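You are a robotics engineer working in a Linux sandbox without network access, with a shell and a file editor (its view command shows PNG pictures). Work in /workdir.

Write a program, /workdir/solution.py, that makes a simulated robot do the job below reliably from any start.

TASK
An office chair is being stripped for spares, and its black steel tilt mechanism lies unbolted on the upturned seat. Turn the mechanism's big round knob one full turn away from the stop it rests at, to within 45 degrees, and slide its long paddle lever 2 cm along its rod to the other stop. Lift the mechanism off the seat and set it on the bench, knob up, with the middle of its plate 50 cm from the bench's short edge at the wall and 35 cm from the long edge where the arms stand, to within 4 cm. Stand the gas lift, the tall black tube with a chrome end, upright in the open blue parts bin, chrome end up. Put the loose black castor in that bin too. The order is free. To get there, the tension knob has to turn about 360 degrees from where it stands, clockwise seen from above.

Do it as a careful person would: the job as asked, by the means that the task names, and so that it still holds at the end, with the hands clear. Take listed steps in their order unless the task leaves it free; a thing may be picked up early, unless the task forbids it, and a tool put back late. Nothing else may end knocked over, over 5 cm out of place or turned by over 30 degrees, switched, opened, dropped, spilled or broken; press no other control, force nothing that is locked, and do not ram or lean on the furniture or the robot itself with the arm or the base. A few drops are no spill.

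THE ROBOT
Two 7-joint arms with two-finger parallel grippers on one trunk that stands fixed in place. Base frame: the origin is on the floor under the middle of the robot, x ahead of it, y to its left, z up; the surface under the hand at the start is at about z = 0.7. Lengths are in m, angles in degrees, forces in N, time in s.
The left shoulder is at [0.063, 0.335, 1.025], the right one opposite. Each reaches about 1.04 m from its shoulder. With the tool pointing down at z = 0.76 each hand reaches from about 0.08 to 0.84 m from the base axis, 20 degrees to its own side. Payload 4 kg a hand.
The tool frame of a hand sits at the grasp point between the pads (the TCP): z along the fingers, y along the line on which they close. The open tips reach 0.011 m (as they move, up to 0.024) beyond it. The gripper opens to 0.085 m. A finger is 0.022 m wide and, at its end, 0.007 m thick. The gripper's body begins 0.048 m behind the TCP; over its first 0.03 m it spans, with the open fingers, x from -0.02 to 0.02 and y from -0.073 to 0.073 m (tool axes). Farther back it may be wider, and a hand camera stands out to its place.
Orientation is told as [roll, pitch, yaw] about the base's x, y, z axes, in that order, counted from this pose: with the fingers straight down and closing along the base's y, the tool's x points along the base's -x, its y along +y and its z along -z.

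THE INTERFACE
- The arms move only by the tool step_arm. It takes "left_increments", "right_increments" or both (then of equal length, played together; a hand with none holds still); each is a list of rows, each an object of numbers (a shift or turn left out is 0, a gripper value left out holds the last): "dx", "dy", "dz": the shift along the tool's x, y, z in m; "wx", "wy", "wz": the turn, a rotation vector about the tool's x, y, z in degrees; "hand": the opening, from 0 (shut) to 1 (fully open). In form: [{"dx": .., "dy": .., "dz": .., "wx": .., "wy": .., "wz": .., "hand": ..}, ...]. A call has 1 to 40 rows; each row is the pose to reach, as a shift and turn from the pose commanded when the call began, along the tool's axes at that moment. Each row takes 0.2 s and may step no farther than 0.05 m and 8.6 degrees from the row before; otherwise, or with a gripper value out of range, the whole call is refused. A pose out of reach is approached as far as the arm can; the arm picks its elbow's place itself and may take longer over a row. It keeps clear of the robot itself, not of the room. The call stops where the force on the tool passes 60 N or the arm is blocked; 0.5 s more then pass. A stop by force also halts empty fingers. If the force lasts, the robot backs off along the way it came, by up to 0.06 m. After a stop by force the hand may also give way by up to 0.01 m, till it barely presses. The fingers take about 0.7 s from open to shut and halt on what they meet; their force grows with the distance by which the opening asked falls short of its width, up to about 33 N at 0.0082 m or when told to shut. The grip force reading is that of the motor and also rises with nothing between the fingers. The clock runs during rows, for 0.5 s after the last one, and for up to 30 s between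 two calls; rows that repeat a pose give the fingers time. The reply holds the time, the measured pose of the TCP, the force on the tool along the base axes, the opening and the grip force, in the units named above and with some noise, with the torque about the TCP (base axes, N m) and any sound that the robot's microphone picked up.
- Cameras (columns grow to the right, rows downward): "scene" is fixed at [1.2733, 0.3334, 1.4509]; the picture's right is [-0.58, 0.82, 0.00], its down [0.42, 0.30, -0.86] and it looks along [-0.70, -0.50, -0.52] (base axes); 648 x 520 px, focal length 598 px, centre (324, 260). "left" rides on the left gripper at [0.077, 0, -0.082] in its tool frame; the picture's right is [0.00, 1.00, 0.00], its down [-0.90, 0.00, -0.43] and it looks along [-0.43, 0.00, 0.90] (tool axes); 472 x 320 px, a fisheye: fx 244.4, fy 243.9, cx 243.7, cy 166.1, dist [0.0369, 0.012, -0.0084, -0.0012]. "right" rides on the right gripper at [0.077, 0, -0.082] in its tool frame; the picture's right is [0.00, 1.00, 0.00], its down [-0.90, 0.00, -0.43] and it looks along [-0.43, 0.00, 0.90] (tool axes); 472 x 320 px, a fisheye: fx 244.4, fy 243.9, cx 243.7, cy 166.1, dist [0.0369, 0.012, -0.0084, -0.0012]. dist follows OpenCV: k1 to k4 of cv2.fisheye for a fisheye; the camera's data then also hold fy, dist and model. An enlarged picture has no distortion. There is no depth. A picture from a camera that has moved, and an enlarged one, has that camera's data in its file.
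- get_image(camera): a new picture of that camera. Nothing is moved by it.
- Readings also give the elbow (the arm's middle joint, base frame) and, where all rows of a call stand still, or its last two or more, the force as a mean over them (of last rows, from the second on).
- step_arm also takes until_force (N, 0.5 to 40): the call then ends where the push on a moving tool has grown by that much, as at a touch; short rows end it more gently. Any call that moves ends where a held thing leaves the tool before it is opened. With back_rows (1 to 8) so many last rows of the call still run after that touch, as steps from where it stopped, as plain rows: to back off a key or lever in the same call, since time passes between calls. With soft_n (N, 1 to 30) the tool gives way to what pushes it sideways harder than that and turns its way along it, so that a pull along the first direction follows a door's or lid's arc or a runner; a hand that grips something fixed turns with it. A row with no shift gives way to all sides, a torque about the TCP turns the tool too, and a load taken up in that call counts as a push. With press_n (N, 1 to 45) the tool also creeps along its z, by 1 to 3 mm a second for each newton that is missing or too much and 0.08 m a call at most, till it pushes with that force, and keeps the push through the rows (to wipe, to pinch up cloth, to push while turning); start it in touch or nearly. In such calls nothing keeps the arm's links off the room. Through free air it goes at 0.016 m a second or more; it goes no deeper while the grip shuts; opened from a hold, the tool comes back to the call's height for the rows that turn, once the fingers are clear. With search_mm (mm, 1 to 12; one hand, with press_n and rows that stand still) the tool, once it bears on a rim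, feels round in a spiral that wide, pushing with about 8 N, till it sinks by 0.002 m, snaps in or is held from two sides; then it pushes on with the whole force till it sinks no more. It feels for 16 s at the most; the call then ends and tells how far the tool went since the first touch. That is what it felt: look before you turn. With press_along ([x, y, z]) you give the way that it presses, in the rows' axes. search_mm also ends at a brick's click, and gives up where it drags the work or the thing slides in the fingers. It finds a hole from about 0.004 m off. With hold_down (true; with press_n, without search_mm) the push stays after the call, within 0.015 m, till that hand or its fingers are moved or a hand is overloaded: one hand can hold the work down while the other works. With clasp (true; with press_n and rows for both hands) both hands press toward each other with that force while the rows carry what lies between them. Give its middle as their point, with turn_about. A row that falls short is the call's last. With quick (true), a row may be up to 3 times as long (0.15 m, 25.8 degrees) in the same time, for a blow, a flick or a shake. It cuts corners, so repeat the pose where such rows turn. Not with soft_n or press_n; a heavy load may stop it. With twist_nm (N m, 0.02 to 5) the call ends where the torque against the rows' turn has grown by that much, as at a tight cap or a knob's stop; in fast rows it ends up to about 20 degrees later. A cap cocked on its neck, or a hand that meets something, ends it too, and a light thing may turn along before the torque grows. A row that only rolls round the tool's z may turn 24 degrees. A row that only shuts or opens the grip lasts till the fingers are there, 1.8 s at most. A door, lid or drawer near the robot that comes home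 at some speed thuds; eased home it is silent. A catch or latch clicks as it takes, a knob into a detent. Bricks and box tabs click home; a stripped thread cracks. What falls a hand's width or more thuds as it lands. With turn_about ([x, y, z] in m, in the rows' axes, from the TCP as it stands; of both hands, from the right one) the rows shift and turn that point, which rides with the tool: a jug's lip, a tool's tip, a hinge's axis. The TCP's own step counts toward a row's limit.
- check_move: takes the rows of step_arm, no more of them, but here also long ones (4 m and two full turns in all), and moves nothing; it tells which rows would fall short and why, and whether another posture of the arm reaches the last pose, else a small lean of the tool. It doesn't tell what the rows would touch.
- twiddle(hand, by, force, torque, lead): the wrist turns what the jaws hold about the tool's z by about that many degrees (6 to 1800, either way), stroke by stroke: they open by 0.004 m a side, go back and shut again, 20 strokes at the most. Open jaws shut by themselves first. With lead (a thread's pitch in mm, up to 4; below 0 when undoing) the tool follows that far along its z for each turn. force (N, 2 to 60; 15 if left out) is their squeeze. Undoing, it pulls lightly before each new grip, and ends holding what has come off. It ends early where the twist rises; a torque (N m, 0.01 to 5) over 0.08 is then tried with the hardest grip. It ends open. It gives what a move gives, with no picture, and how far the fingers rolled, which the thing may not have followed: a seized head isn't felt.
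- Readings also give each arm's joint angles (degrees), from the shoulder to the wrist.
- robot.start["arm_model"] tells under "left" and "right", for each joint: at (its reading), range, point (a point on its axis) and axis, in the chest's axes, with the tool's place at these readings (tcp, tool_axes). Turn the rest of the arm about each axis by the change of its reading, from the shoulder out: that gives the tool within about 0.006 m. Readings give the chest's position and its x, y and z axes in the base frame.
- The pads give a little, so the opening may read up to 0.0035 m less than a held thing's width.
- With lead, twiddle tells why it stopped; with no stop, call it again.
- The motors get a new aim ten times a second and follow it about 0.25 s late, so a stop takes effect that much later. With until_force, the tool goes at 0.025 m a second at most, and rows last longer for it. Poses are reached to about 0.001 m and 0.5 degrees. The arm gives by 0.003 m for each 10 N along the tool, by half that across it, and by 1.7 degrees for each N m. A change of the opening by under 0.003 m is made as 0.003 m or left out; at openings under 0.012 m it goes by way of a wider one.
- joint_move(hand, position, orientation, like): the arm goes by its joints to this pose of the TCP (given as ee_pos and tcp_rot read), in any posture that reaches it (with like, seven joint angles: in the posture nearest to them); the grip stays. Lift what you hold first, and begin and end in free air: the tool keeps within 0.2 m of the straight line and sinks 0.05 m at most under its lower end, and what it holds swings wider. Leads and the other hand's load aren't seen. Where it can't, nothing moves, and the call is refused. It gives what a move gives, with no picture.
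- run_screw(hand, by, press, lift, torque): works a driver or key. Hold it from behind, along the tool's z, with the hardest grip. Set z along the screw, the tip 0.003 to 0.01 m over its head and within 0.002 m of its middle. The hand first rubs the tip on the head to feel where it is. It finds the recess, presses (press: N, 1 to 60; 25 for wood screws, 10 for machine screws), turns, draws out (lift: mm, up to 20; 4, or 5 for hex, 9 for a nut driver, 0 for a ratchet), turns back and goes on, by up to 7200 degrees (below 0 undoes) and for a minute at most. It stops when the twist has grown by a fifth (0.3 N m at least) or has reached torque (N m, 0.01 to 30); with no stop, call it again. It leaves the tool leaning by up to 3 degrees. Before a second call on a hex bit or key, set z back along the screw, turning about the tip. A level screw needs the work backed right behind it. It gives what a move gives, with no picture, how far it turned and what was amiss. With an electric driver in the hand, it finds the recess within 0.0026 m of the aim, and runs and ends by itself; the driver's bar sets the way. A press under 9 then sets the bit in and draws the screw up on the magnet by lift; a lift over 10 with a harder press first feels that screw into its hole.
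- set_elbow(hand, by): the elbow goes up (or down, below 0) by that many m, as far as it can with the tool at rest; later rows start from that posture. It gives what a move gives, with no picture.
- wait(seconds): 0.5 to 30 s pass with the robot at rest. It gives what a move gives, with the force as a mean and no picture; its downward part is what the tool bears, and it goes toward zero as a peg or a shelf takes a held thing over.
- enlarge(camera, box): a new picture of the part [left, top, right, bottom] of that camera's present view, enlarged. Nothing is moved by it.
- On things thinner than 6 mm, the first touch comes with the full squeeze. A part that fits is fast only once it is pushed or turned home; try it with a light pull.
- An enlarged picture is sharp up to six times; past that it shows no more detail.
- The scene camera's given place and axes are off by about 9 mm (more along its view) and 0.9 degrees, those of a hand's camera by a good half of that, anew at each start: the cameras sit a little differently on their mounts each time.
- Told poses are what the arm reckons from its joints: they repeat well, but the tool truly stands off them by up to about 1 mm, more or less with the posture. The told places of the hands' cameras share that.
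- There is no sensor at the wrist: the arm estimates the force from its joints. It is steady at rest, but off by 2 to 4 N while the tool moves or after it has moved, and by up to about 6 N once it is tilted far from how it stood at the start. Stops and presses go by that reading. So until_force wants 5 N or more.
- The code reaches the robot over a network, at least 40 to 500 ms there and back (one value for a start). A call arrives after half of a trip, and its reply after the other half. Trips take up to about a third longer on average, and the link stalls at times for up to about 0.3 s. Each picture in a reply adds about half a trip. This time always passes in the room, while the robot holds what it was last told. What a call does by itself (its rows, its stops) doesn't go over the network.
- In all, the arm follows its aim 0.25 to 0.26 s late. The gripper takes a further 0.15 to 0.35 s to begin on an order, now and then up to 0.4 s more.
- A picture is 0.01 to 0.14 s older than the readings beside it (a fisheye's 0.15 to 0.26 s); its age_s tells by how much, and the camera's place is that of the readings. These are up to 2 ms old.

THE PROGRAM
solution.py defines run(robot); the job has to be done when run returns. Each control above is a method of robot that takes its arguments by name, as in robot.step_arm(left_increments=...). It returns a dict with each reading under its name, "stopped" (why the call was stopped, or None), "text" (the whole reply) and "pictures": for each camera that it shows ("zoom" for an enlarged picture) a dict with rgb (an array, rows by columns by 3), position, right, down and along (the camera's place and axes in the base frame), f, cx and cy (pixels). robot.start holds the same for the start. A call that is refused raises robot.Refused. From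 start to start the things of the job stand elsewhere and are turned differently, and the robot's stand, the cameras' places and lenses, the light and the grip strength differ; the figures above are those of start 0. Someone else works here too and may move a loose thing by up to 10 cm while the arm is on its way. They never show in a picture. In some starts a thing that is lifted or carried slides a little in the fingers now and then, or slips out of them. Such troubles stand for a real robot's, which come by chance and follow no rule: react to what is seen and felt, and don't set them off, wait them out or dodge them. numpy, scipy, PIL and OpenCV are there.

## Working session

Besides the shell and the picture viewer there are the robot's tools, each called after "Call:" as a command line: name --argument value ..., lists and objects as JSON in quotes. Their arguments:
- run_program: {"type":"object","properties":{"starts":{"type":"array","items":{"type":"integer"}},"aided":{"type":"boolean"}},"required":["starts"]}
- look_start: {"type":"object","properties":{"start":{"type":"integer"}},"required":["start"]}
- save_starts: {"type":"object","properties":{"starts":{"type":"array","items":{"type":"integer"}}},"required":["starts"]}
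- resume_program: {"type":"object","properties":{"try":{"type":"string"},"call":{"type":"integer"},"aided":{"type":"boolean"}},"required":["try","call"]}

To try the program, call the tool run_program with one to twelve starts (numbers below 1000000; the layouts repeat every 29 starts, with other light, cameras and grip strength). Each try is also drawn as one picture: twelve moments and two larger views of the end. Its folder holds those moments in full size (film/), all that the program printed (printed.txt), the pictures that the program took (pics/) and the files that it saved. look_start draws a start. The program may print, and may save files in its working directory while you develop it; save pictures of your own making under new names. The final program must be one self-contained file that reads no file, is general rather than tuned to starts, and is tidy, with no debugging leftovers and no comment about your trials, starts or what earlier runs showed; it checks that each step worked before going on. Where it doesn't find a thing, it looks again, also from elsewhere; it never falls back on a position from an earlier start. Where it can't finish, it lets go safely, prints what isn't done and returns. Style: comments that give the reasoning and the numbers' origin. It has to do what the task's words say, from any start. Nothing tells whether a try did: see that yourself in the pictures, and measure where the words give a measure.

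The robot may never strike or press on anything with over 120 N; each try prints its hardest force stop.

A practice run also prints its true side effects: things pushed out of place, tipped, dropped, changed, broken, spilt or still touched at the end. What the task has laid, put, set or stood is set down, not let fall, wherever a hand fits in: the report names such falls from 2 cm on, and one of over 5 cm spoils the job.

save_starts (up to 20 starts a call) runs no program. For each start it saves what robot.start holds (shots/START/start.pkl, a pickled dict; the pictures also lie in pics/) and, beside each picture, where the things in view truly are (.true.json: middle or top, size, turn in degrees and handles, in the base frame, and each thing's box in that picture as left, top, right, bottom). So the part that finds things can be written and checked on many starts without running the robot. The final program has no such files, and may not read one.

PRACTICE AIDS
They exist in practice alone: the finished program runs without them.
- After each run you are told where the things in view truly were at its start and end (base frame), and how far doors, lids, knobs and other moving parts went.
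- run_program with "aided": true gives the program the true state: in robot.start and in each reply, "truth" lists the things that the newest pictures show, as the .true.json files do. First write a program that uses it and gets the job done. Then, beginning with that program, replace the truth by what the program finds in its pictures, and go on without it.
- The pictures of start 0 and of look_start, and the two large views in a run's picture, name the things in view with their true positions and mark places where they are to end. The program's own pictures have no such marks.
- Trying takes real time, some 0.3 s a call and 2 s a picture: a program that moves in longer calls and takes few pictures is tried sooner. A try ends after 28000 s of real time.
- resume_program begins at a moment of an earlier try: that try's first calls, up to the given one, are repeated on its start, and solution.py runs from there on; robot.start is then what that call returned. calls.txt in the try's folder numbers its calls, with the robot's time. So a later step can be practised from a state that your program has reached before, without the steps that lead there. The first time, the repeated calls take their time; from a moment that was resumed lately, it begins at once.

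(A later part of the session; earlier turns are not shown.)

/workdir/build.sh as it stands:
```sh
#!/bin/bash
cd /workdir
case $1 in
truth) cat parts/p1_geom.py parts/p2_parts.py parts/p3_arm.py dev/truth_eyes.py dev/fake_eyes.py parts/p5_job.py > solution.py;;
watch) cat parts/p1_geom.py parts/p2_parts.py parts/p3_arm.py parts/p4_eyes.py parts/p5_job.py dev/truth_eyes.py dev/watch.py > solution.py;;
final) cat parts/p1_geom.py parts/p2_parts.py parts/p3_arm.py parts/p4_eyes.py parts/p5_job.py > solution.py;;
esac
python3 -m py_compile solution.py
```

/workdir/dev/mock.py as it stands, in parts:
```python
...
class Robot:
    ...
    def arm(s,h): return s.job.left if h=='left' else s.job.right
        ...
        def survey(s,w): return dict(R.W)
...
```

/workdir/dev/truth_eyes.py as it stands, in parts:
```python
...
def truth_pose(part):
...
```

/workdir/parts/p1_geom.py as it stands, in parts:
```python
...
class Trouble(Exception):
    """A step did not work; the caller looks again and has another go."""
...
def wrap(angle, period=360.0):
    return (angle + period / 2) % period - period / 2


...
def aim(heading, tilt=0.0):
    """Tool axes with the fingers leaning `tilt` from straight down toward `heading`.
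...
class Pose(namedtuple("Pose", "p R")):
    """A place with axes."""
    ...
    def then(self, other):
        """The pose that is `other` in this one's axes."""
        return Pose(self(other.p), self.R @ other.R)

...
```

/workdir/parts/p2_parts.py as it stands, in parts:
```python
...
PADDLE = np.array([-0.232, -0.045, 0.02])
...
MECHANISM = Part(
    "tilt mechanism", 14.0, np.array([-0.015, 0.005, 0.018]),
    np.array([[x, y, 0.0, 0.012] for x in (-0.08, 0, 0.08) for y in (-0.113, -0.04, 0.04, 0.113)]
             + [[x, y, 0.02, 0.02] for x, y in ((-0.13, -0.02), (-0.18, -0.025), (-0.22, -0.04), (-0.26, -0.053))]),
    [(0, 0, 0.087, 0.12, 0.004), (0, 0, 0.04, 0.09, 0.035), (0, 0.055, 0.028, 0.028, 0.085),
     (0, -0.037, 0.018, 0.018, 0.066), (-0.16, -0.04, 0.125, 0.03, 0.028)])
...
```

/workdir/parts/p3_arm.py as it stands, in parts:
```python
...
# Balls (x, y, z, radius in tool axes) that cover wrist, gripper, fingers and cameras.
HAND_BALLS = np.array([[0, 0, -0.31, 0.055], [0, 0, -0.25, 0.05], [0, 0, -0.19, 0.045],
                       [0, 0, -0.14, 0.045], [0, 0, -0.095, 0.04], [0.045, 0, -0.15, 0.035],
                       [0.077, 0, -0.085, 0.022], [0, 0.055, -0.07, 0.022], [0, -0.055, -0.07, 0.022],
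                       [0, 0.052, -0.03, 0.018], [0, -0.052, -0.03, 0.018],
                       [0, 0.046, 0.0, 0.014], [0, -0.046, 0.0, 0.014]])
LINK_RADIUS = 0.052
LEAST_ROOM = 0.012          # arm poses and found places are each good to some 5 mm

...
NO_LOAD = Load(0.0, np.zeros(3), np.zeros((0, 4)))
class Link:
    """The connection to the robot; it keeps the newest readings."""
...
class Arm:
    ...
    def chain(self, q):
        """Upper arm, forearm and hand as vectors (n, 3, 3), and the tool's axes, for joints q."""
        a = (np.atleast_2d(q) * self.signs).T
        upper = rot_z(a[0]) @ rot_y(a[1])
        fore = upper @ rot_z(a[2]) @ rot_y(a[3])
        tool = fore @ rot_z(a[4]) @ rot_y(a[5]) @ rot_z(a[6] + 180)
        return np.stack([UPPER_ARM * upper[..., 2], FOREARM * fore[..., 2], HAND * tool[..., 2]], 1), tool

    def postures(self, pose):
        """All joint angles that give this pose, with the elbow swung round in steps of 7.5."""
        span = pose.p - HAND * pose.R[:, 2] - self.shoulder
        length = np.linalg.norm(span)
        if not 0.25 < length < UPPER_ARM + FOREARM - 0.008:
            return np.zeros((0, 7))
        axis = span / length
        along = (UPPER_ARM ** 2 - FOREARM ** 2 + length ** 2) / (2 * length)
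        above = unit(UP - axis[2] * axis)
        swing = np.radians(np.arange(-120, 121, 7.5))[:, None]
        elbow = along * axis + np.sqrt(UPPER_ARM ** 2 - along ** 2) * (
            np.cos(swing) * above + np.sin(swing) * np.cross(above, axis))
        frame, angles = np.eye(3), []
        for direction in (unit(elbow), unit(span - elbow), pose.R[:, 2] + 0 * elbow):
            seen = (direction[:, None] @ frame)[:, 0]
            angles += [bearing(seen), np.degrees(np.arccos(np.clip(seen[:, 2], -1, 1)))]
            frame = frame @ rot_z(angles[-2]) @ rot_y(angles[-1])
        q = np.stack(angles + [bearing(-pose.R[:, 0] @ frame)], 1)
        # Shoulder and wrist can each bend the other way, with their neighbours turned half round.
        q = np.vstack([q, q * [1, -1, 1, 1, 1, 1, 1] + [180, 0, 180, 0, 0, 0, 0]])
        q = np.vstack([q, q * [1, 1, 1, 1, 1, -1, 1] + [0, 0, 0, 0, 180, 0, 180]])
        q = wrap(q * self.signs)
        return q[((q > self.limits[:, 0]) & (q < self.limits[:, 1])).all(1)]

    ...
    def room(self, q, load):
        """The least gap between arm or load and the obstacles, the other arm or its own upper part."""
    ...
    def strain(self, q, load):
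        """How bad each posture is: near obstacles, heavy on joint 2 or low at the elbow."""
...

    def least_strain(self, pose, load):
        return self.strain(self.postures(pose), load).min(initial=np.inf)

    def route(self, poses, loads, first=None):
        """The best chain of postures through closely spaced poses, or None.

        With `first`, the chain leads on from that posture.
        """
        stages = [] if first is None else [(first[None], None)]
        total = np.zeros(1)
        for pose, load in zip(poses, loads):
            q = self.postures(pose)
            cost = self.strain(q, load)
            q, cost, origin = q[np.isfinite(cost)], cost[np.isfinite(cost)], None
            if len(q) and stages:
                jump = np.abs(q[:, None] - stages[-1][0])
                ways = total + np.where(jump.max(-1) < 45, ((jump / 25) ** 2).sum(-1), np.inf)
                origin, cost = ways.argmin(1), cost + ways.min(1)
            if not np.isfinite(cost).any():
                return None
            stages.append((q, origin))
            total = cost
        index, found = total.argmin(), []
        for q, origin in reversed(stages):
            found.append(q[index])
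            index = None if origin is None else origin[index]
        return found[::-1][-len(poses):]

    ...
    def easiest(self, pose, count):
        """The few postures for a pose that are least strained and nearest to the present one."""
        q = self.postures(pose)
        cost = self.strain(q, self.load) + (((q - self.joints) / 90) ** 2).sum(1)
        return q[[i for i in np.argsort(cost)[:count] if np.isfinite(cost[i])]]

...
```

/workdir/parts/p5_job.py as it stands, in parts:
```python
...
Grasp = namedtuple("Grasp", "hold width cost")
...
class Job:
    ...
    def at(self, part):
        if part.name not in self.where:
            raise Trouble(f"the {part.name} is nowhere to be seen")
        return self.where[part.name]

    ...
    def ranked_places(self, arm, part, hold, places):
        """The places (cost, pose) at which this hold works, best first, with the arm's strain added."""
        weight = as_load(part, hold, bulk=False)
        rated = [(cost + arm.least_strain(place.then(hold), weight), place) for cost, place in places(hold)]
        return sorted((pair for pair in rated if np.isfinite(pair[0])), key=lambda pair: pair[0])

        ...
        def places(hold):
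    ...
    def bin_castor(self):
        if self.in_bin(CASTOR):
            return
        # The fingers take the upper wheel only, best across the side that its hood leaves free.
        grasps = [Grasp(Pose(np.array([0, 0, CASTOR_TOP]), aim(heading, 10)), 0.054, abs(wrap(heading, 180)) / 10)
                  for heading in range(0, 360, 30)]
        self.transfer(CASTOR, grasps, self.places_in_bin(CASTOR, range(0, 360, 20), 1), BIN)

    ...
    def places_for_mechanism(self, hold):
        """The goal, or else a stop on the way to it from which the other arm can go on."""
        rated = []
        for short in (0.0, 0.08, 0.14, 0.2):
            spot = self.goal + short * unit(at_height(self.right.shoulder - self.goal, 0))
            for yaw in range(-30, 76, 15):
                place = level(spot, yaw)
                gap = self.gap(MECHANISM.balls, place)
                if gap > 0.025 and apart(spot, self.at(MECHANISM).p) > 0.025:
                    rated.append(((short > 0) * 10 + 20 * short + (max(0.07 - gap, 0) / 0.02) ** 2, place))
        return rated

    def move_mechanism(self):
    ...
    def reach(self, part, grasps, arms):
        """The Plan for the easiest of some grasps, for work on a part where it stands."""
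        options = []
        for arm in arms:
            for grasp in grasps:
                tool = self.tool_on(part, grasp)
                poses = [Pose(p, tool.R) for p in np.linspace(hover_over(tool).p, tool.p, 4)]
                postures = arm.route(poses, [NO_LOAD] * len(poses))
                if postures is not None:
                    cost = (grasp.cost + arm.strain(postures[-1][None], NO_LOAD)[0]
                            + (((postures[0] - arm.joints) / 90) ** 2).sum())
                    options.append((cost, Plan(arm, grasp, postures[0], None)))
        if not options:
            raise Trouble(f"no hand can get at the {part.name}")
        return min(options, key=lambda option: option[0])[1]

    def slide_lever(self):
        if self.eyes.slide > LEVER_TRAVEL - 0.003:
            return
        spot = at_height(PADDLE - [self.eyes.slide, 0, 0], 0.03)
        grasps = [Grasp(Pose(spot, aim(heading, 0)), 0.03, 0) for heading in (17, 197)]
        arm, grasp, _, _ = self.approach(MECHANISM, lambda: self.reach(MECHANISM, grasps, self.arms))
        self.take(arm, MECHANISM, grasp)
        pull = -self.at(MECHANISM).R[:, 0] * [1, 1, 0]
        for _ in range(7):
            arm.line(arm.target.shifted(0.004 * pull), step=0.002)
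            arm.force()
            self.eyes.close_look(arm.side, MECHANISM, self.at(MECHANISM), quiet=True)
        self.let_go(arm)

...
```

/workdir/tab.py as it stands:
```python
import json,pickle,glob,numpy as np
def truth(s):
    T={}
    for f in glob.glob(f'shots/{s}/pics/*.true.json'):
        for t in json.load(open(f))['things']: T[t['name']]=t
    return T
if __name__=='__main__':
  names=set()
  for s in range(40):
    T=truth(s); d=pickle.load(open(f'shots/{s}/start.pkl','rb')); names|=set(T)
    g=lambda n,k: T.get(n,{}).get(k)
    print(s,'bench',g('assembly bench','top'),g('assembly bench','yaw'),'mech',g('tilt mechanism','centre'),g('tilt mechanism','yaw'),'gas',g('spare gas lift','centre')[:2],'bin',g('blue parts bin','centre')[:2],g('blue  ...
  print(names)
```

```bash
cd /workdir; python3 - <<'E'
s=open('/workdir/parts/p3_arm.py').read()
old=s[s.index('HAND_BALLS = '):s.index('LINK_RADIUS = ')]
new='''HAND_BALLS = np.array([[0, 0, -0.31, 0.055], [0, 0, -0.25, 0.05], [0, 0, -0.19, 0.045],
                       [0, 0, -0.145, 0.043], [0, 0, -0.11, 0.038], [0, 0, -0.07, 0.023],
                       [0.045, 0, -0.15, 0.035], [0.081, 0, -0.092, 0.021],
                       [0, 0.053, -0.07, 0.02], [0, -0.053, -0.07, 0.02],
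                       [0, 0.052, -0.03, 0.016], [0, -0.052, -0.03, 0.016],
                       [0, 0.045, 0.0, 0.013], [0, -0.045, 0.0, 0.013]])
'''
s=s.replace(old,new).replace("LEAST_ROOM = 0.012 ","LEAST_ROOM = 0.01  ")
open('/workdir/parts/p3_arm.py','w').write(s)
s=open('/workdir/parts/p5_job.py').read()
s=s.replace("aim(heading, 10)), 0.054","aim(heading, 14)), 0.054")
s=s.replace('''        rated = [(cost + arm.least_strain(place.then(hold), weight), place) for cost, place in places(hold)]
''','''        yaw = self.at(part).yaw
        rated = [(cost + arm.least_strain(place.then(hold), weight) + abs(wrap(place.yaw - yaw)) / 90, place)
                 for cost, place in places(hold)]
''')
open('/workdir/parts/p5_job.py','w').write(s)
E
./build.sh truth; time python3 dev/mock.py $(seq 0 28) 2>&1 | grep -v "place None" | cut -c1-250
```

```text
START 0
    castor left head -0 tilt 14 place (array([ 0.362, -0.168,  0.705]), 86) | zmax 0.914 torque 23.0 room 0.030 t 10 cpu 3.7
  TROUBLE move_mechanism the right arm finds no free way
 cpu 1.7
  TROUBLE turn_knob no hand can get at the tilt mechanism
 cpu 0.0
    gas lift right head 60 tilt 55 place (array([ 0.437, -0.16 ,  0.705]), 6) | zmax 1.145 torque 15.0 room 0.064 t 7 cpu 3.7
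   sim t 89
START 1
    castor left head -0 tilt 14 place (array([ 0.443, -0.146,  0.705]), 29) | zmax 0.914 torque 26.4 room 0.030 t 12 cpu 4.9
    tilt mechanism right head -17 tilt 75 place (array([0.598, 0.35 , 0.7  ]), 75) | zmax 0.873 torque 34.1 room 0.028 t 12 cpu 1.3
    gas lift right head -40 tilt 55 place (array([ 0.418, -0.075,  0.705]), 9) | zmax 1.095 torque 18.9 room 0.082 t 7 cpu 3.4
   sim t 150
START 2
    castor left head -0 tilt 14 place (array([ 0.419, -0.145,  0.705]), 52) | zmax 0.914 torque 24.8 room 0.030 t 10 cpu 4.6
    tilt mechanism right head -10 tilt 75 place (array([0.596, 0.289, 0.7  ]), 60) | zmax 0.873 torque 35.9 room 0.035 t 12    tilt mechanism left head 43 tilt 0 place (array([0.648, 0.35 , 0.7  ]), 60) | zmax 0.794 torque 30.5 room 0.081 t 3 cpu 2.5
    gas lift right head -20 tilt 55 place (array([ 0.485, -0.18 ,  0.705]), -8) | zmax 1.145 torque 17.5 room 0.067 t 10 cpu 3.6
   sim t 182
START 3
    castor right head -0 tilt 14 place (array([ 0.434, -0.118,  0.705]), -123) | zmax 0.914 torque 23.0 room 0.032 t 9 cpu 3.7
    tilt mechanism right head -17 tilt 75 place (array([0.598, 0.3  , 0.7  ]), 75) | zmax 0.873 torque 33.1 room 0.038 t 12 cpu 1.4
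    gas lift right head 60 tilt 55 place (array([ 0.48 , -0.163,  0.705]), -3) | zmax 1.145 torque 22.2 room 0.067 t 8 cpu 3.5
   sim t 155
START 4
    castor right head -0 tilt 14 place (array([ 0.383, -0.275,  0.705]), 72) | zmax 0.914 torque 24.2 room 0.030 t 9 cpu 3.6
  TROUBLE move_mechanism the right arm finds no free way
 cpu 1.6
  TROUBLE turn_knob no hand can get at the tilt mechanism
 cpu 0.0
    gas lift right head -60 tilt 55 place (array([ 0.458, -0.285,  0.705]), 12) | zmax 1.145 torque 17.0 room 0.084 t 7 cpu 3.3
   sim t 83
START 5
    castor left head -0 tilt 14 place (array([ 0.427, -0.133,  0.705]), 74) | zmax 0.914 torque 23.8 room 0.030 t 9 cpu 3.8
  TROUBLE move_mechanism the right arm finds no free way
 cpu 1.5
  TROUBLE turn_knob no hand can get at the tilt mechanism
 cpu 0.0
    gas lift right head 60 tilt 55 place (array([ 0.502, -0.14 ,  0.705]), -6) | zmax 1.145 torque 18.1 room 0.070 t 7 cpu 3.4
   sim t 89
START 6
    castor left head -30 tilt 14 place (array([ 0.392, -0.069,  0.705]), -130) | zmax 0.864 torque 21.1 room 0.018 t 8 cpu 3.6
    tilt mechanism right head -17 tilt 55 place (array([0.548, 0.3  , 0.7  ]), 75) | zmax 0.873 torque 33.3 room 0.039 t 11 cpu 2.2
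    gas lift right head 80 tilt 55 place (array([ 0.368, -0.144,  0.705]), 10) | zmax 1.145 torque 13.6 room 0.079 t 8 cpu 3.4
   sim t 155
START 7
    castor left head -0 tilt 14 place (array([ 0.459, -0.103,  0.705]), -167) | zmax 0.914 torque 23.8 room 0.016 t 7 cpu 3.8
  TROUBLE move_mechanism the right arm finds no free way
 cpu 1.5
  TROUBLE turn_knob no hand can get at the tilt mechanism
 cpu 0.0
    gas lift right head 80 tilt 55 place (array([ 0.46 , -0.168,  0.705]), -7) | zmax 1.145 torque 16.1 room 0.087 t 9 cpu 3.8
   sim t 89
START 8
    castor left head -0 tilt 14 place (array([ 0.366, -0.103,  0.705]), 113) | zmax 0.914 torque 20.4 room 0.030 t 7 cpu 3.7
  TROUBLE move_mechanism the right arm finds no free way
 cpu 1.3
  TROUBLE turn_knob no hand can get at the tilt mechanism
 cpu 0.0
    gas lift right head 60 tilt 55 place (array([ 0.429, -0.063,  0.705]), 13) | zmax 1.145 torque 15.6 room 0.070 t 7 cpu 3.7
   sim t 86
START 9
    castor right head -0 tilt 14 place (array([ 0.273, -0.274,  0.705]), -9) | zmax 0.914 torque 21.4 room 0.036 t 13 cpu 3.8
    tilt mechanism right head -17 tilt 55 place (array([0.548, 0.3  , 0.7  ]), 75) | zmax 0.873 torque 33.3 room 0.038 t 11 cpu 2.0
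    gas lift right head -60 tilt 55 place (array([ 0.295, -0.214,  0.705]), 11) | zmax 1.145 torque 16.2 room 0.076 t 8 cpu 3.4
   sim t 162
START 10
    castor left head -0 tilt 14 place (array([ 0.458, -0.144,  0.705]), 164) | zmax 0.889 torque 24.3 room 0.021 t 7 cpu 3.7
    tilt mechanism right head -17 tilt 75 place (array([0.598, 0.35 , 0.7  ]), 75) | zmax 0.873 torque 34.1 room 0.028 t 12 cpu 1.3
    gas lift right head -60 tilt 55 place (array([ 0.426, -0.211,  0.705]), 4) | zmax 1.145 torque 17.3 room 0.094 t 7 cpu 3.3
   sim t 146
START 11
    castor right head -150 tilt 14 place (array([ 0.412, -0.235,  0.705]), -131) | zmax 0.914 torque 27.9 room 0.029 t 8 cpu 7.0
    tilt mechanism right head -17 tilt 75 place (array([0.598, 0.35 , 0.7  ]), 75) | zmax 0.873 torque 34.1 room 0.028 t 12 cpu 1.7
    gas lift right head 60 tilt 55 place (array([ 0.483, -0.2  ,  0.705]), 9) | zmax 1.145 torque 16.8 room 0.064 t 10 cpu 3.1
   sim t 157
START 12
    castor right head -0 tilt 14 place (array([ 0.37 , -0.19 ,  0.705]), 74) | zmax 0.914 torque 21.8 room 0.030 t 9 cpu 3.7
    tilt mechanism right head -17 tilt 55 place (array([0.548, 0.3  , 0.7  ]), 75) | zmax 0.873 torque 33.3 room 0.039 t 11 cpu 1.3
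    gas lift right head 80 tilt 55 place (array([ 0.444, -0.198,  0.705]), -6) | zmax 1.145 torque 16.1 room 0.088 t 7 cpu 3.3
   sim t 152
START 13
    castor left head -150 tilt 14 place (array([ 0.342, -0.006,  0.705]), -111) | zmax 0.914 torque 18.7 room 0.029 t 9 cpu 3.5
  TROUBLE move_mechanism the right arm finds no free way
 cpu 1.4
  TROUBLE turn_knob no hand can get at the tilt mechanism
 cpu 0.0
    gas lift right head 60 tilt 55 place (array([0.395, 0.052, 0.705]), 9) | zmax 1.145 torque 17.2 room 0.066 t 10 cpu 3.8
   sim t 90
START 14
    castor left head -0 tilt 14 place (array([ 0.426, -0.088,  0.705]), 171) | zmax 0.889 torque 21.9 room 0.036 t 7 cpu 3.6
    tilt mechanism right head -17 tilt 75 place (array([0.598, 0.35 , 0.7  ]), 75) | zmax 0.873 torque 34.1 room 0.028 t 12 cpu 1.2
    gas lift right head -40 tilt 55 place (array([ 0.403, -0.148,  0.705]), 11) | zmax 1.145 torque 16.7 room 0.085 t 8 cpu 3.3
   sim t 151
START 15
    castor left head -30 tilt 14 place (array([ 0.384, -0.029,  0.705]), 159) | zmax 0.914 torque 18.6 room 0.029 t 8 cpu 3.5
    tilt mechanism right head -17 tilt 55 place (array([0.548, 0.35 , 0.7  ]), 75) | zmax 0.873 torque 34.6 room 0.015 t 12 cpu 1.3
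  TROUBLE slide_lever no hand can get at the tilt mechanism
 cpu 0.0
    gas lift right head 100 tilt 55 place (array([ 0.319, -0.027,  0.705]), -1) | zmax 1.145 torque 14.3 room 0.075 t 10 cpu 3.3
   sim t 131
START 16
    castor right head -0 tilt 14 place (array([ 0.363, -0.11 ,  0.705]), -156) | zmax 0.914 torque 23.0 room 0.032 t 10 cpu 3.6
    tilt mechanism right head -17 tilt 75 place (array([0.598, 0.3  , 0.7  ]), 60) | zmax 0.873 torque 33.9 room 0.024 t 9 cpu 1.3
  TROUBLE bin_gas_lift the right arm finds no free way
 cpu 3.5
   sim t 122
START 17
    castor left head -30 tilt 14 place (array([ 0.438, -0.016,  0.705]), -111) | zmax 0.914 torque 21.5 room 0.018 t 10 cpu 2.5
    tilt mechanism right head -17 tilt 75 place (array([0.598, 0.35 , 0.7  ]), 75) | zmax 0.873 torque 34.1 room 0.022 t 12 cpu 1.4
    gas lift right head -40 tilt 55 place (array([ 0.44 , -0.095,  0.705]), 9) | zmax 1.145 torque 18.8 room 0.066 t 10 cpu 3.6
   sim t 162
START 18
    castor left head -0 tilt 14 place (array([ 0.286, -0.009,  0.705]), 152) | zmax 0.914 torque 15.3 room 0.030 t 10 cpu 3.6
    tilt mechanism left head -17 tilt 75 place (array([0.548, 0.4  , 0.7  ]), 0) | zmax 0.873 torque 35.0 room 0.050 t 17 cpu 1.5
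  TROUBLE slide_lever no hand can get at the tilt mechanism
 cpu 0.0
    gas lift left head -100 tilt 55 place (array([0.309, 0.062, 0.705]), -8) | zmax 1.120 torque 19.6 room 0.068 t 9 cpu 3.4
   sim t 133
START 19
    castor right head -0 tilt 14 place (array([ 0.473, -0.24 ,  0.705]), 168) | zmax 0.914 torque 24.1 room 0.030 t 8 cpu 3.6
  TROUBLE move_mechanism the right arm finds no free way
 cpu 1.8
  TROUBLE turn_knob no hand can get at the tilt mechanism
 cpu 0.0
    gas lift right head -40 tilt 55 place (array([ 0.477, -0.165,  0.705]), 8) | zmax 1.145 torque 17.5 room 0.062 t 7 cpu 3.7
   sim t 90
START 20
    castor left head -0 tilt 14 place (array([ 0.361, -0.075,  0.705]), 113) | zmax 0.914 torque 19.4 room 0.030 t 9 cpu 4.1
  TROUBLE move_mechanism the right arm finds no free way
 cpu 1.3
  TROUBLE turn_knob no hand can get at the tilt mechanism
 cpu 0.0
    gas lift right head 100 tilt 55 place (array([ 0.288, -0.092,  0.705]), 13) | zmax 1.145 torque 17.2 room 0.084 t 9 cpu 3.3
   sim t 88
START 21
    castor left head -0 tilt 14 place (array([ 0.328, -0.095,  0.705]), 89) | zmax 0.914 torque 19.2 room 0.030 t 12 cpu 4.1
    tilt mechanism right head -17 tilt 75 place (array([0.548, 0.35 , 0.7  ]), 75) | zmax 0.873 torque 34.3 room 0.021 t 10 cpu 2.4
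    gas lift right head 100 tilt 55 place (array([ 0.254, -0.081,  0.705]), 9) | zmax 1.145 torque 16.9 room 0.063 t 8 cpu 3.9
   sim t 166
START 22
    castor left head -30 tilt 14 place (array([ 0.391, -0.029,  0.705]), 163) | zmax 0.914 torque 18.8 room 0.029 t 8 cpu 3.6
    tilt mechanism right head -17 tilt 55 place (array([0.548, 0.35 , 0.7  ]), 75) | zmax 0.873 torque 34.6 room 0.015 t 10 cpu 1.4
    gas lift right head -40 tilt 55 place (array([ 0.313, -0.036,  0.705]), 3) | zmax 1.145 torque 20.1 room 0.063 t 7 cpu 3.4
   sim t 150
START 23
    castor right head -0 tilt 14 place (array([ 0.438, -0.228,  0.705]), -108) | zmax 0.914 torque 24.3 room 0.030 t 12 cpu 3.6
    tilt mechanism right head -10 tilt 75 place (array([0.648, 0.3  , 0.7  ]), 60) | zmax 0.873 torque 34.8 room 0.041 t 9 cpu 1.1
    gas lift right head -40 tilt 55 place (array([ 0.363, -0.218,  0.705]), -8) | zmax 1.145 torque 18.4 room 0.086 t 10 cpu 3.3
   sim t 154
START 24
    castor left head -150 tilt 14 place (array([ 0.422, -0.017,  0.705]), -159) | zmax 0.914 torque 21.4 room 0.029 t 7 cpu 3.5
    tilt mechanism right head -17 tilt 75 place (array([0.598, 0.35 , 0.7  ]), 60) | zmax 0.923 torque 35.2 room 0.011 t 14 cpu 1.2
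    gas lift right head 60 tilt 55 place (array([ 0.487, -0.015,  0.705]), 1) | zmax 1.145 torque 18.7 room 0.080 t 12 cpu 3.5
   sim t 161
START 25
    castor right head 30 tilt 14 place (array([ 0.308, -0.254,  0.705]), -99) | zmax 0.914 torque 22.8 room 0.026 t 14 cpu 5.6
    tilt mechanism right head -17 tilt 75 place (array([0.548, 0.35 , 0.7  ]), 75) | zmax 0.873 torque 34.3 room 0.021 t 10 cpu 1.8
    gas lift right head 80 tilt 55 place (array([ 0.368, -0.277,  0.705]), 1) | zmax 1.145 torque 12.8 room 0.078 t 7 cpu 4.1
   sim t 149
START 26
    castor left head -0 tilt 14 place (array([ 0.306, -0.043,  0.705]), 157) | zmax 0.914 torque 17.1 room 0.030 t 11 cpu 4.0
    tilt mechanism left head -17 tilt 75 place (array([0.548, 0.4  , 0.7  ]), 0) | zmax 0.873 torque 35.0 room 0.050 t 17 cpu 1.2
  TROUBLE slide_lever no hand can get at the tilt mechanism
 cpu 0.0
    gas lift right head 100 tilt 55 place (array([0.323, 0.03 , 0.705]), -3) | zmax 1.145 torque 19.5 room 0.079 t 9 cpu 3.1
   sim t 130
START 27
    castor left head -0 tilt 14 place (array([ 0.398, -0.128,  0.705]), -11) | zmax 0.914 torque 25.9 room 0.036 t 14 cpu 4.7
    tilt mechanism right head -10 tilt 75 place (array([0.551, 0.336, 0.7  ]), 75) | zmax 0.873 torque 34.4 room 0.028 t 14    tilt mechanism left head 58 tilt 0 place (array([0.598, 0.4  , 0.7  ]), 75) | zmax 0.794 torque 27.8 room 0.081 t 3 cpu 2.2
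    gas lift right head 60 tilt 55 place (array([ 0.424, -0.068,  0.705]), 9) | zmax 1.145 torque 16.1 room 0.060 t 7 cpu 3.6
   sim t 187
START 28
    castor left head -0 tilt 14 place (array([ 0.346, -0.053,  0.705]), -120) | zmax 0.914 torque 21.0 room 0.026 t 10 cpu 3.6
    tilt mechanism left head -17 tilt 75 place (array([0.548, 0.4  , 0.7  ]), 0) | zmax 0.873 torque 35.0 room 0.050 t 17 cpu 1.5
  TROUBLE slide_lever no hand can get at the tilt mechanism
 cpu 0.0
    gas lift right head 120 tilt 55 place (array([ 0.276, -0.027,  0.705]), 0) | zmax 1.145 torque 20.4 room 0.095 t 8 cpu 3.4
   sim t 139
real	4m31.425s
user	4m30.898s
sys	0m0.667s
```

```bash
cd /workdir; python3 - <<'E'
import sys; sys.path.insert(0,'dev')
from mock import *
S.Link.call=S._call
for n in (0,5,7,13):
    R=Robot(n); job=S.Job(R); R.job=job
    W={p.name:S.truth_pose(p) for p in (S.MECHANISM,S.BIN,S.CASTOR,S.GAS_LIFT)}; R.W=W
    job.eyes.survey=lambda w:dict(W)
    job.survey()
    def det(first,last,a=job.right):
        print(n,first.round(),last.round())
        q=first+np.linspace(0,1,11)[:,None]*(last-first)
        print(a.room(q,S.NO_LOAD)); print((a.chain(q)[0].sum(1)+a.shoulder).T); raise S.Trouble('x')
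    job.right.detour=det
    try: job.move_mechanism()
    except Exception as e: print(repr(e))
E
```

```text
0 [113. -15.  78.  74.  16. 108. 149.] [-123.  -74. -125.   85.  -68.  -17.   -0.]
[ 0.152  0.198  0.196  0.193  0.149  0.033 -0.049 -0.064 -0.068  0.061  0.047]
[[ 0.36   0.377  0.366  0.316  0.243  0.198  0.235  0.369  0.562  0.739  0.822]
 [-0.28  -0.26  -0.246 -0.221 -0.152 -0.029  0.118  0.219  0.211  0.075 -0.156]
 [ 1.22   1.264  1.357  1.467  1.554  1.582  1.537  1.425  1.265  1.081  0.894]]
Trouble('x')
5 [107.  -8.  85.  74.   8. 106. 160.] [-115.  -86. -105.   79.   -4.    4.  -81.]
[ 0.153  0.199  0.198  0.197  0.196  0.173  0.007 -0.047 -0.062  0.029  0.047]
[[ 0.36   0.4    0.409  0.374  0.297  0.217  0.2    0.294  0.488  0.699  0.822]
 [-0.28  -0.307 -0.342 -0.367 -0.349 -0.255 -0.093  0.075  0.155  0.088 -0.106]
 [ 1.22   1.247  1.318  1.422  1.53   1.608  1.62   1.545  1.383  1.154  0.894]]
Trouble('x')
7 [113. -15.  78.  74.  16. 108. 149.] [-115.  -86. -105.   79.   -4.    4.  -81.]
[ 0.152  0.184  0.198  0.197  0.196  0.145 -0.018 -0.033 -0.054  0.026  0.047]
[[ 0.36   0.39   0.389  0.341  0.254  0.173  0.164  0.272  0.478  0.695  0.822]
 [-0.281 -0.305 -0.34  -0.363 -0.336 -0.231 -0.061  0.104  0.175  0.096 -0.106]
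 [ 1.22   1.256  1.335  1.44   1.543  1.61   1.61   1.526  1.363  1.141  0.894]]
Trouble('x')
13 [107.  -8.  85.  74.   8. 106. 160.] [-122.  -72. -132.   80.  106.   21. -168.]
[ 0.153  0.18   0.198  0.197  0.195  0.11  -0.046 -0.068 -0.062  0.058  0.046]
[[ 0.36   0.405  0.418  0.386  0.307  0.222  0.201  0.301  0.507  0.72   0.82 ]
 [-0.281 -0.348 -0.419 -0.472 -0.469 -0.373 -0.187  0.017  0.133  0.094 -0.062]
 [ 1.22   1.245  1.311  1.416  1.542  1.65   1.695  1.637  1.462  1.196  0.894]]
Trouble('x')
```

```bash
cd /workdir; python3 - <<'E'
s=open('/workdir/parts/p3_arm.py').read()
s=s.replace('''        # Shoulder and wrist can each bend the other way, with their neighbours turned half round.
        q = np.vstack([q, q * [1, -1, 1, 1, 1, 1, 1] + [180, 0, 180, 0, 0, 0, 0]])
''','''        # The wrist can also bend the other way, with the joints beside it turned half round.
''')
s=s.replace('''                origin, cost = ways.argmin(1), cost + ways.min(1)
''','''                origin, cost = ways.argmin(1), cost + ways.min(1)
            elif len(q):
                cost = cost + self.remoteness(q)
''')
s=s.replace('''    def least_strain(self''','''    def remoteness(self, q):
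        return (((q - self.joints) / 90) ** 2).sum(-1)

    def least_strain(self''')
s=s.replace("cost = self.strain(q, self.load) + (((q - self.joints) / 90) ** 2).sum(1)","cost = self.strain(q, self.load) + self.remoteness(q)")
open('/workdir/parts/p3_arm.py','w').write(s)
s=open('/workdir/parts/p5_job.py').read()
s=s.replace('''                    cost = (grasp.cost + arm.strain(postures[-1][None], NO_LOAD)[0]
                            + (((postures[0] - arm.joints) / 90) ** 2).sum())
''','''                    cost = grasp.cost + arm.strain(postures[-1][None], NO_LOAD)[0] + arm.remoteness(postures[0])
''')
s=s.replace("grasps = [Grasp(Pose(spot, aim(heading, 0)), 0.03, 0) for heading in (17, 197)]","grasps = [Grasp(Pose(spot, aim(heading, tilt)), 0.03, abs(tilt) / 10)\n                  for heading in (17, 197) for tilt in (0, -25, 25)]")
s=s.replace('''                gap = self.gap(MECHANISM.balls, place)
''','''                # A hand has to get at the paddle later: a ball of its size stands in for it.
                gap = self.gap(np.vstack([MECHANISM.balls, [*PADDLE[:2] - [0.01, 0], 0.1, 0.06]]), place)
''')
open('/workdir/parts/p5_job.py','w').write(s)
E
./build.sh truth; (python3 dev/mock.py 0 4 5 7 15 16 > /tmp/a.txt & python3 dev/mock.py 8 13 18 19 20 24 > /tmp/b.txt; wait); cat /tmp/a.txt /tmp/b.txt | cut -c1-250
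```

```text
START 0
    castor left head -0 tilt 14 place (array([ 0.362, -0.168,  0.705]), 86) | zmax 0.914 torque 23.0 room 0.030 t 10 cpu 3.1
    tilt mechanism right head -17 tilt 75 place (array([0.598, 0.3  , 0.7  ]), 75) | zmax 0.873 torque 33.3 room 0.038 t 12 cpu 1.1
    tilt mechanism right head -88 tilt 0 place None  cpu 0.1
    tilt mechanism left head -165 tilt 0 place None  cpu 0.2
    gas lift right head 60 tilt 55 place (array([ 0.437, -0.16 ,  0.705]), 6) | zmax 1.145 torque 16.2 room 0.064 t 9 cpu 3.1
   sim t 150
START 4
    castor right head -0 tilt 14 place (array([ 0.383, -0.275,  0.705]), 72) | zmax 0.914 torque 24.2 room 0.030 t 8 cpu 3.3
    tilt mechanism right head -10 tilt 75 place (array([0.648, 0.3  , 0.7  ]), 60) | zmax 0.873 torque 35.1 room 0.041 t 9 cpu 1.0
    tilt mechanism right head -103 tilt 0 place None  cpu 0.1
    tilt mechanism left head 180 tilt 0 place None  cpu 0.2
    gas lift right head -60 tilt 55 place (array([ 0.458, -0.285,  0.705]), 12) | zmax 1.145 torque 17.0 room 0.084 t 7 cpu 3.1
   sim t 147
START 5
    castor left head -0 tilt 14 place (array([ 0.427, -0.133,  0.705]), 74) | zmax 0.914 torque 23.8 room 0.030 t 9 cpu 3.2
    tilt mechanism right head -17 tilt 75 place (array([0.598, 0.35 , 0.7  ]), 75) | zmax 0.873 torque 34.2 room 0.028 t 12 cpu 1.4
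    tilt mechanism right head -88 tilt 0 place None  cpu 0.1
    tilt mechanism left head 165 tilt 0 place None  cpu 0.2
    gas lift right head 60 tilt 55 place (array([ 0.502, -0.14 ,  0.705]), -6) | zmax 1.145 torque 18.1 room 0.070 t 7 cpu 3.4
   sim t 156
START 7
    castor left head -0 tilt 14 place (array([ 0.459, -0.103,  0.705]), -167) | zmax 0.914 torque 23.8 room 0.016 t 7 cpu 3.1
    tilt mechanism right head -17 tilt 75 place (array([0.598, 0.35 , 0.7  ]), 75) | zmax 0.873 torque 34.1 room 0.028 t 12 cpu 1.2
    tilt mechanism right head -88 tilt 0 place None  cpu 0.1
    tilt mechanism left head -165 tilt 0 place None  cpu 0.2
    gas lift right head 80 tilt 55 place (array([ 0.46 , -0.168,  0.705]), -7) | zmax 1.145 torque 16.1 room 0.087 t 8 cpu 3.5
   sim t 153
START 15
    castor left head -30 tilt 14 place (array([ 0.384, -0.029,  0.705]), 159) | zmax 0.914 torque 18.6 room 0.029 t 8 cpu 3.2
    tilt mechanism left head -17 tilt 75 place (array([0.548, 0.35 , 0.7  ]), -15) | zmax 0.923 torque 36.7 room 0.060 t 19 cpu 1.4
    tilt mechanism left head -178 tilt 25 place None  cpu 0.0
    tilt mechanism left head -165 tilt 0 place None  cpu 0.2
    gas lift right head 100 tilt 55 place (array([ 0.319, -0.027,  0.705]), -1) | zmax 1.145 torque 14.3 room 0.075 t 10 cpu 2.8
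   sim t 147
START 16
    castor right head -0 tilt 14 place (array([ 0.363, -0.11 ,  0.705]), -156) | zmax 0.914 torque 22.5 room 0.032 t 10 cpu 3.4
    tilt mechanism right head -17 tilt 75 place (array([0.598, 0.3  , 0.7  ]), 60) | zmax 0.873 torque 33.9 room 0.024 t 9 cpu 1.0
    tilt mechanism right head -103 tilt 0 place None  cpu 0.1
    tilt mechanism left head 150 tilt 0 place None  cpu 0.1
    gas lift right head 80 tilt 55 place (array([ 0.377, -0.173,  0.705]), 4) | zmax 1.145 torque 18.1 room 0.075 t 8 cpu 3.0
   sim t 147
START 8
    castor left head -0 tilt 14 place (array([ 0.366, -0.103,  0.705]), 113) | zmax 0.914 torque 20.4 room 0.030 t 7 cpu 3.1
    tilt mechanism right head -17 tilt 75 place (array([0.598, 0.35 , 0.7  ]), 75) | zmax 0.873 torque 34.2 room 0.028 t 12 cpu 1.3
    tilt mechanism right head -88 tilt 0 place None  cpu 0.1
    tilt mechanism left head 165 tilt 0 place None  cpu 0.2
    gas lift right head 60 tilt 55 place (array([ 0.429, -0.063,  0.705]), 13) | zmax 1.145 torque 15.6 room 0.070 t 7 cpu 3.3
   sim t 155
START 13
    castor left head -150 tilt 14 place (array([ 0.342, -0.006,  0.705]), -111) | zmax 0.914 torque 18.7 room 0.029 t 9 cpu 3.1
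    tilt mechanism right head -10 tilt 75 place (array([0.598, 0.4  , 0.7  ]), 60) | zmax 0.873 torque 36.9 room 0.019 t 14 cpu 0.9
    tilt mechanism right head -103 tilt 0 place None  cpu 0.1
    tilt mechanism left head -150 tilt 0 place None  cpu 0.2
    gas lift right head 60 tilt 55 place (array([0.395, 0.052, 0.705]), 9) | zmax 1.145 torque 17.1 room 0.066 t 11 cpu 3.5
   sim t 152
START 18
    castor left head -0 tilt 14 place (array([ 0.286, -0.009,  0.705]), 152) | zmax 0.914 torque 15.3 room 0.030 t 10 cpu 3.4
    tilt mechanism left head -17 tilt 75 place (array([0.548, 0.4  , 0.7  ]), 0) | zmax 0.873 torque 35.2 room 0.050 t 17 cpu 1.0
    tilt mechanism left head -163 tilt 25 place None  cpu 0.0
    tilt mechanism left head -120 tilt 0 place None  cpu 0.2
    gas lift left head -100 tilt 55 place (array([0.309, 0.062, 0.705]), -8) | zmax 1.120 torque 19.8 room 0.068 t 8 cpu 2.8
   sim t 146
START 19
    castor right head -0 tilt 14 place (array([ 0.473, -0.24 ,  0.705]), 168) | zmax 0.914 torque 24.1 room 0.030 t 8 cpu 3.1
    tilt mechanism right head -17 tilt 75 place (array([0.648, 0.3  , 0.7  ]), 60) | zmax 0.873 torque 36.3 room 0.027 t 9 cpu 1.0
    tilt mechanism right head -103 tilt 0 place None  cpu 0.1
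    tilt mechanism left head 180 tilt 0 place None  cpu 0.2
    gas lift right head -40 tilt 55 place (array([ 0.477, -0.165,  0.705]), 8) | zmax 1.145 torque 13.9 room 0.062 t 9 cpu 3.2
   sim t 147
START 20
    castor left head -0 tilt 14 place (array([ 0.361, -0.075,  0.705]), 113) | zmax 0.914 torque 19.4 room 0.030 t 9 cpu 3.5
    tilt mechanism right head -17 tilt 75 place (array([0.598, 0.35 , 0.7  ]), 75) | zmax 0.873 torque 34.2 room 0.028 t 12 cpu 1.3
    tilt mechanism right head -88 tilt 0 place None  cpu 0.1
    tilt mechanism left head 165 tilt 0 place None  cpu 0.2
    gas lift right head 100 tilt 55 place (array([ 0.288, -0.092,  0.705]), 13) | zmax 1.145 torque 17.2 room 0.084 t 8 cpu 3.4
   sim t 159
START 24
    castor left head -150 tilt 14 place (array([ 0.422, -0.017,  0.705]), -159) | zmax 0.914 torque 21.2 room 0.029 t 7 cpu 3.1
    tilt mechanism right head -10 tilt 75 place (array([0.511, 0.24 , 0.7  ]), 0) | zmax 0.923 torque 37.1 room 0.012 t 19    tilt mechanism left head -17 tilt 0 place (array([0.598, 0.35 , 0.7  ]), 0) | zmax 0.794 torque 29.6 room 0.081 t 3 cpu 1.7
    tilt mechanism left head -163 tilt 0 place None  cpu 0.1
    tilt mechanism left head -150 tilt 0 place None  cpu 0.2
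    gas lift right head 60 tilt 55 place (array([ 0.487, -0.015,  0.705]), 1) | zmax 1.145 torque 18.7 room 0.080 t 12 cpu 3.5
   sim t 171
```

Call:
run_program --starts '[0,1]' --aided true

```text
start 0: the program ran to its end; ended at 266 s after 159 calls; force stops 0; side effects: none; picture: runs/009_start0/film.png
truly, at the start (base frame, m): tension knob middle [0.874, -0.172, 0.823], turned to 0.0 degrees (shut 0.0, open 720.0); tilt lock lever middle [0.676, -0.262, 0.776], slid to 0.0 (shut 0.0, open 0.02); tilt mechanism middle [0.874, -0.227, 0.792], turned -90.0 degrees; assembly bench top [0.638, 0.15, 0.7], turned -90.0 degrees; spare gas lift middle [0.389, -0.407, 0.872], turned 117.0 degrees; blue parts bin middle [0.376, -0.154, 0.762], turned -84.0 degrees; spare castor middle [0.406, 0.103, 0.727], turned -90.0 degrees; valve button of the spare gas lift middle [0.389, -0.407, 1.049], slid to -0.0 (shut 0.0, open 0.003)
truly, at the end (base frame, m): tension knob middle [0.546, 0.312, 0.764], turned to 359.3 degrees (shut 0.0, open 720.0); tilt lock lever middle [0.572, 0.076, 0.721], slid to 0.02 (shut 0.0, open 0.02); tilt mechanism middle [0.599, 0.296, 0.733], turned -16.0 degrees; assembly bench top [0.638, 0.15, 0.7], turned -90.0 degrees; spare gas lift middle [0.419, -0.149, 0.876], turned 123.0 degrees; blue parts bin middle [0.376, -0.154, 0.762], turned -84.0 degrees; spare castor middle [0.425, 0.085, 0.727], turned -65.0 degrees; valve button of the spare gas lift middle [0.419, -0.149, 1.052], slid to -0.0 (shut 0.0, open 0.003)
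truly, parts that move: tension knob turns from 0 (shut) to 720 (open) degrees: 0 at the start, 0 to 359.3 on the way, 359.3 at the end; tilt lock lever slides from 0 (shut) to 20 (open) mm: 0 at the start, 0 to 20 on the way, 20 at the end; valve button of the spare gas lift slides from 0 (shut) to 3 (open) mm: -0 at the start, -0 to -0 on the way, -0 at the end; spare castor wheel turns from 0 (shut) to 360 (open) degrees: 0 at the start, -61.3 to 0 on the way, -61 at the end
 [-34, 28, 28, 94, 137, -109, -31] 
  142  239.0 step_ r [0.3819, -0.4476, 1.0648] [0, 55, -100] F [-1.6, -1.3, -1.7] T [0.24, -0.08, -0.11] w 0.0852 q [-34, 28, 28, 94, 137, -109, -31] 
  143  241.0 step_ r [0.3888, -0.4072, 0.9841] [0, 55, -100] F [-2.1, -1.1, 0.1] T [0.02, 0.02, -0.28] w 0.0852 q [-31, 32, 26, 106, 134, -96, -24] 
  144  242.6 step_ r [0.389, -0.4072, 0.9848] [0, 55, -100] F [-1.4, -0.8, 0.5] T [-0.02, -0.01, -0.36] w 0.0264 q [-31, 32, 26, 106, 134, -96, -24] 
  145  244.1 joint r [0.3893, -0.4073, 1.0166] [0, 55, -100] F [-2.2, -0.7, -13.4] T [0.49, -0.07, -0.37] w 0.0264 q [-38, 28, 15, 103, 137, -96, -31] 
        truth {'gas': (0.389, -0.407, 0.904, 117.0, 0)}
  146  246.0 joint r [0.3889, -0.4075, 1.1447] [0, 55, -100] F [-1.8, -1.5, -11.0] T [0.25, 0.01, -0.11] w 0.0264 q [-50, 19, -2, 90, 138, -107, -51] 
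        truth {'gas': (0.389, -0.408, 1.032, 117.0, 0)}
  147  248.5 joint r [0.4206, -0.1491, 1.1448] [0, 55, -94] F [-2.6, -0.9, -10.2] T [0.05, -0.02, -0.31] w 0.0264 q [-13, 8, -2, 104, 126, -83, -67] 
        truth {'gas': (0.421, -0.149, 1.032, 123.0, 0)}
  148  250.4 joint r [0.4205, -0.1493, 1.0195] [0, 55, -94] F [-1.1, 0.0, -8.6] T [-0.1, 0.21, -0.11] w 0.0264 q [-14, 19, -2, 118, 121, -70, -47] 
        truth {'gas': (0.419, -0.149, 0.907, 123.0, 0)}
  149  251.5 wait r [0.4207, -0.1494, 1.0197] [0, 55, -94] F [-0.9, 0.0, -8.7] T [-0.1, 0.21, -0.1] w 0.0264 q [-14, 19, -2, 118, 121, -70, -47] 
  152  255.0 step_ r [0.4211, -0.1492, 0.9892] [0, 55, -94] F [-2.2, -0.8, -8.4] T [-0.01, -0.01, -0.21] w 0.0264 q [-12, 22, 0, 120, 119, -68, -41] stopped in row 14 (right hand): the force on the tool changed by as much as was asked; the commanded pose now 
        truth {'gas': (0.42, -0.149, 0.877, 123.0, 0)}
  153  256.2 step_ r [0.4206, -0.1495, 0.9891] [0, 55, -94] F [-1.0, -0.5, -1.2] T [-0.03, 0.14, -0.19] w 0.0428 q [-12, 22, 0, 120, 119, -68, -41] 
  154  257.9 step_ r [0.4176, -0.191, 1.0695] [0, 55, -94] F [-1.9, -0.2, -2.1] T [0.15, -0.01, -0.39] w 0.0428 q [-16, 14, 3, 112, 126, -81, -52] 
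  155  259.3 step_ r [0.4177, -0.1908, 1.0691] [0, 55, -94] F [-2.4, -0.2, -1.0] T [0.23, 0.07, -0.25] w 0.0852 q [-16, 14, 3, 112, 126, -81, -52] 
  156  264.8 joint r [0.3604, -0.2802, 1.22] [0, 0, 0] F [0.2, 1.8, -3.6] T [-0.26, 0.09, 0.15] w 0.0852 q [92, 15, 110, 76, 165, -109, 14] 
  157  265.9 wait r [0.3604, -0.2804, 1.2199] [0, 0, 0] F [0.1, 1.7, -3.6] T [-0.25, 0.09, 0.15] w 0.0852 q [92, 15, 110, 76, 165, -109, 14]

start 1: the program ran to its end; ended at 260 s after 162 calls; force stops 0; side effects: none; picture: runs/009_start1/film.png
truly, at the start (base frame, m): tension knob middle [0.874, -0.121, 0.823], turned to 0.0 degrees (shut 0.0, open 720.0); tilt lock lever middle [0.676, -0.212, 0.776], slid to 0.0 (shut 0.0, open 0.02); tilt mechanism middle [0.874, -0.177, 0.792], turned -90.0 degrees; assembly bench top [0.638, 0.2, 0.7], turned -90.0 degrees; spare gas lift middle [0.532, -0.324, 0.872], turned 149.0 degrees; blue parts bin middle [0.449, -0.128, 0.762], turned 20.0 degrees; spare castor middle [0.406, 0.153, 0.727], turned -90.0 degrees; valve button of the spare gas lift middle [0.532, -0.324, 1.049], slid to -0.0 (shut 0.0, open 0.003); spare castor wheel middle [0.437, 0.15, 0.727], turned to 0.0 degrees (shut 0.0, open 360.0)
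truly, at the end (base frame, m): tension knob middle [0.544, 0.363, 0.764], turned to 360.7 degrees (shut 0.0, open 720.0); tilt lock lever middle [0.561, 0.126, 0.721], slid to 0.02 (shut 0.0, open 0.02); tilt mechanism middle [0.596, 0.345, 0.733], turned -18.0 degrees; assembly bench top [0.638, 0.2, 0.7], turned -90.0 degrees; spare gas lift middle [0.435, -0.086, 0.876], turned 156.0 degrees; blue parts bin middle [0.449, -0.128, 0.762], turned 20.0 degrees; spare castor middle [0.426, 0.135, 0.727], turned -63.0 degrees; valve button of the spare gas lift middle [0.435, -0.086, 1.052], slid to -0.0 (shut 0.0, open 0.003)
truly, parts that move: tension knob turns from 0 (shut) to 720 (open) degrees: 0 at the start, 0 to 360.7 on the way, 360.7 at the end; tilt lock lever slides from 0 (shut) to 20 (open) mm: 0 at the start, 0 to 20 on the way, 20 at the end; valve button of the spare gas lift slides from 0 (shut) to 3 (open) mm: -0 at the start, -0 to -0 on the way, -0 at the end; spare castor wheel turns from 0 (shut) to 360 (open) degrees: 0 at the start, -65.9 to 0 on the way, -65.5 at the end
 [1.1, -1.4, -0.1] T [0.28, 0.2, 0.35] w 0.0851 q [-23, 21, 20, 104, 119, -83, -54] 
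  145  233.9 step_ r [0.5109, -0.3604, 1.0647] [0, 55, -120] F [1.1, -1.4, -0.1] T [0.28, 0.22, 0.36] w 0.0851 q [-23, 21, 20, 104, 119, -83, -54] 
  146  236.0 step_ r [0.5323, -0.3234, 0.9847] [0, 55, -120] F [3.4, 0.2, 0.0] T [0.15, 0.33, 0.64] w 0.0851 q [-20, 28, 16, 111, 112, -73, -44] 
  147  237.8 step_ r [0.5321, -0.3237, 0.9849] [0, 55, -120] F [2.7, -0.4, -1.9] T [0.46, 0.18, 0.48] w 0.0265 q [-20, 28, 16, 111, 112, -73, -44] 
  148  239.0 joint r [0.5321, -0.3245, 1.0119] [0, 55, -120] F [0.5, 0.0, -8.4] T [0.06, 0.26, 0.22] w 0.0265 q [-20, 25, 17, 109, 114, -74, -48] 
        truth {'gas': (0.532, -0.325, 0.9, 149.0, 0)}
  149  240.6 joint r [0.5321, -0.3241, 1.095] [0, 55, -120] F [1.0, -0.7, -9.9] T [0.21, 0.25, 0.3] w 0.0265 q [-31, 18, 1, 101, 122, -76, -64] 
        truth {'gas': (0.533, -0.324, 0.983, 150.0, 1)}
  150  242.8 joint r [0.4332, -0.085, 1.0947] [0, 55, -111] F [2.0, -1.1, -8.9] T [0.2, 0.4, 0.45] w 0.0259 q [-1, 3, -3, 120, 113, -55, -71] 
        truth {'gas': (0.434, -0.086, 0.978, 156.0, 1)}
  151  244.5 joint r [0.4341, -0.0856, 1.0195] [0, 55, -111] F [0.7, -0.2, -7.7] T [-0.04, 0.23, 0.37] w 0.0259 q [-2, 12, -4, 128, 101, -50, -51] 
        truth {'gas': (0.434, -0.087, 0.903, 156.0, 0)}
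  152  245.6 wait r [0.434, -0.0855, 1.0199] [0, 55, -110] F [0.7, 0.6, -8.0] T [-0.06, 0.19, 0.31] w 0.0259 q [-2, 12, -4, 128, 101, -50, -51] 
  155  249.0 step_ r [0.4344, -0.0857, 0.9933] [0, 55, -110] F [1.2, 1.1, -6.7] T [-0.17, 0.47, 0.3] w 0.0259 q [1, 15, -1, 131, 96, -50, -44] stopped in row 14 (right hand): the force on the tool changed by as much as was asked; the commanded pose now 
        truth {'gas': (0.435, -0.087, 0.877, 156.0, 0)}
  156  250.3 step_ r [0.4341, -0.0856, 0.993] [0, 55, -111] F [2.1, 0.8, 0.6] T [0.02, 0.46, 0.4] w 0.0425 q [1, 15, -1, 131, 96, -50, -43] 
  157  251.9 step_ r [0.4195, -0.1249, 1.0728] [0, 55, -111] F [2.2, 0.6, -1.4] T [0.21, 0.35, 0.42] w 0.0425 q [-4, 3, 3, 125, 113, -60, -62] 
  158  253.2 step_ r [0.4195, -0.1248, 1.0727] [0, 55, -111] F [1.0, 1.3, 0.5] T [0.04, 0.19, 0.18] w 0.0851 q [-4, 3, 3, 125, 113, -60, -62] 
  159  258.7 joint r [0.3603, -0.2807, 1.2197] [0, 0, 0] F [-1.5, 0.3, -1.8] T [-0.15, -0.24, 0.2] w 0.0851 q [95, 12, 109, 76, 168, -108, 10] 
  160  259.7 wait r [0.36, -0.2806, 1.2197] [0, 0, 0] F [-1.6, -0.7, -2.7] T [0.01, -0.4, 0.07] w 0.0851 q [96, 12, 109, 76, 168, -108, 10]
```

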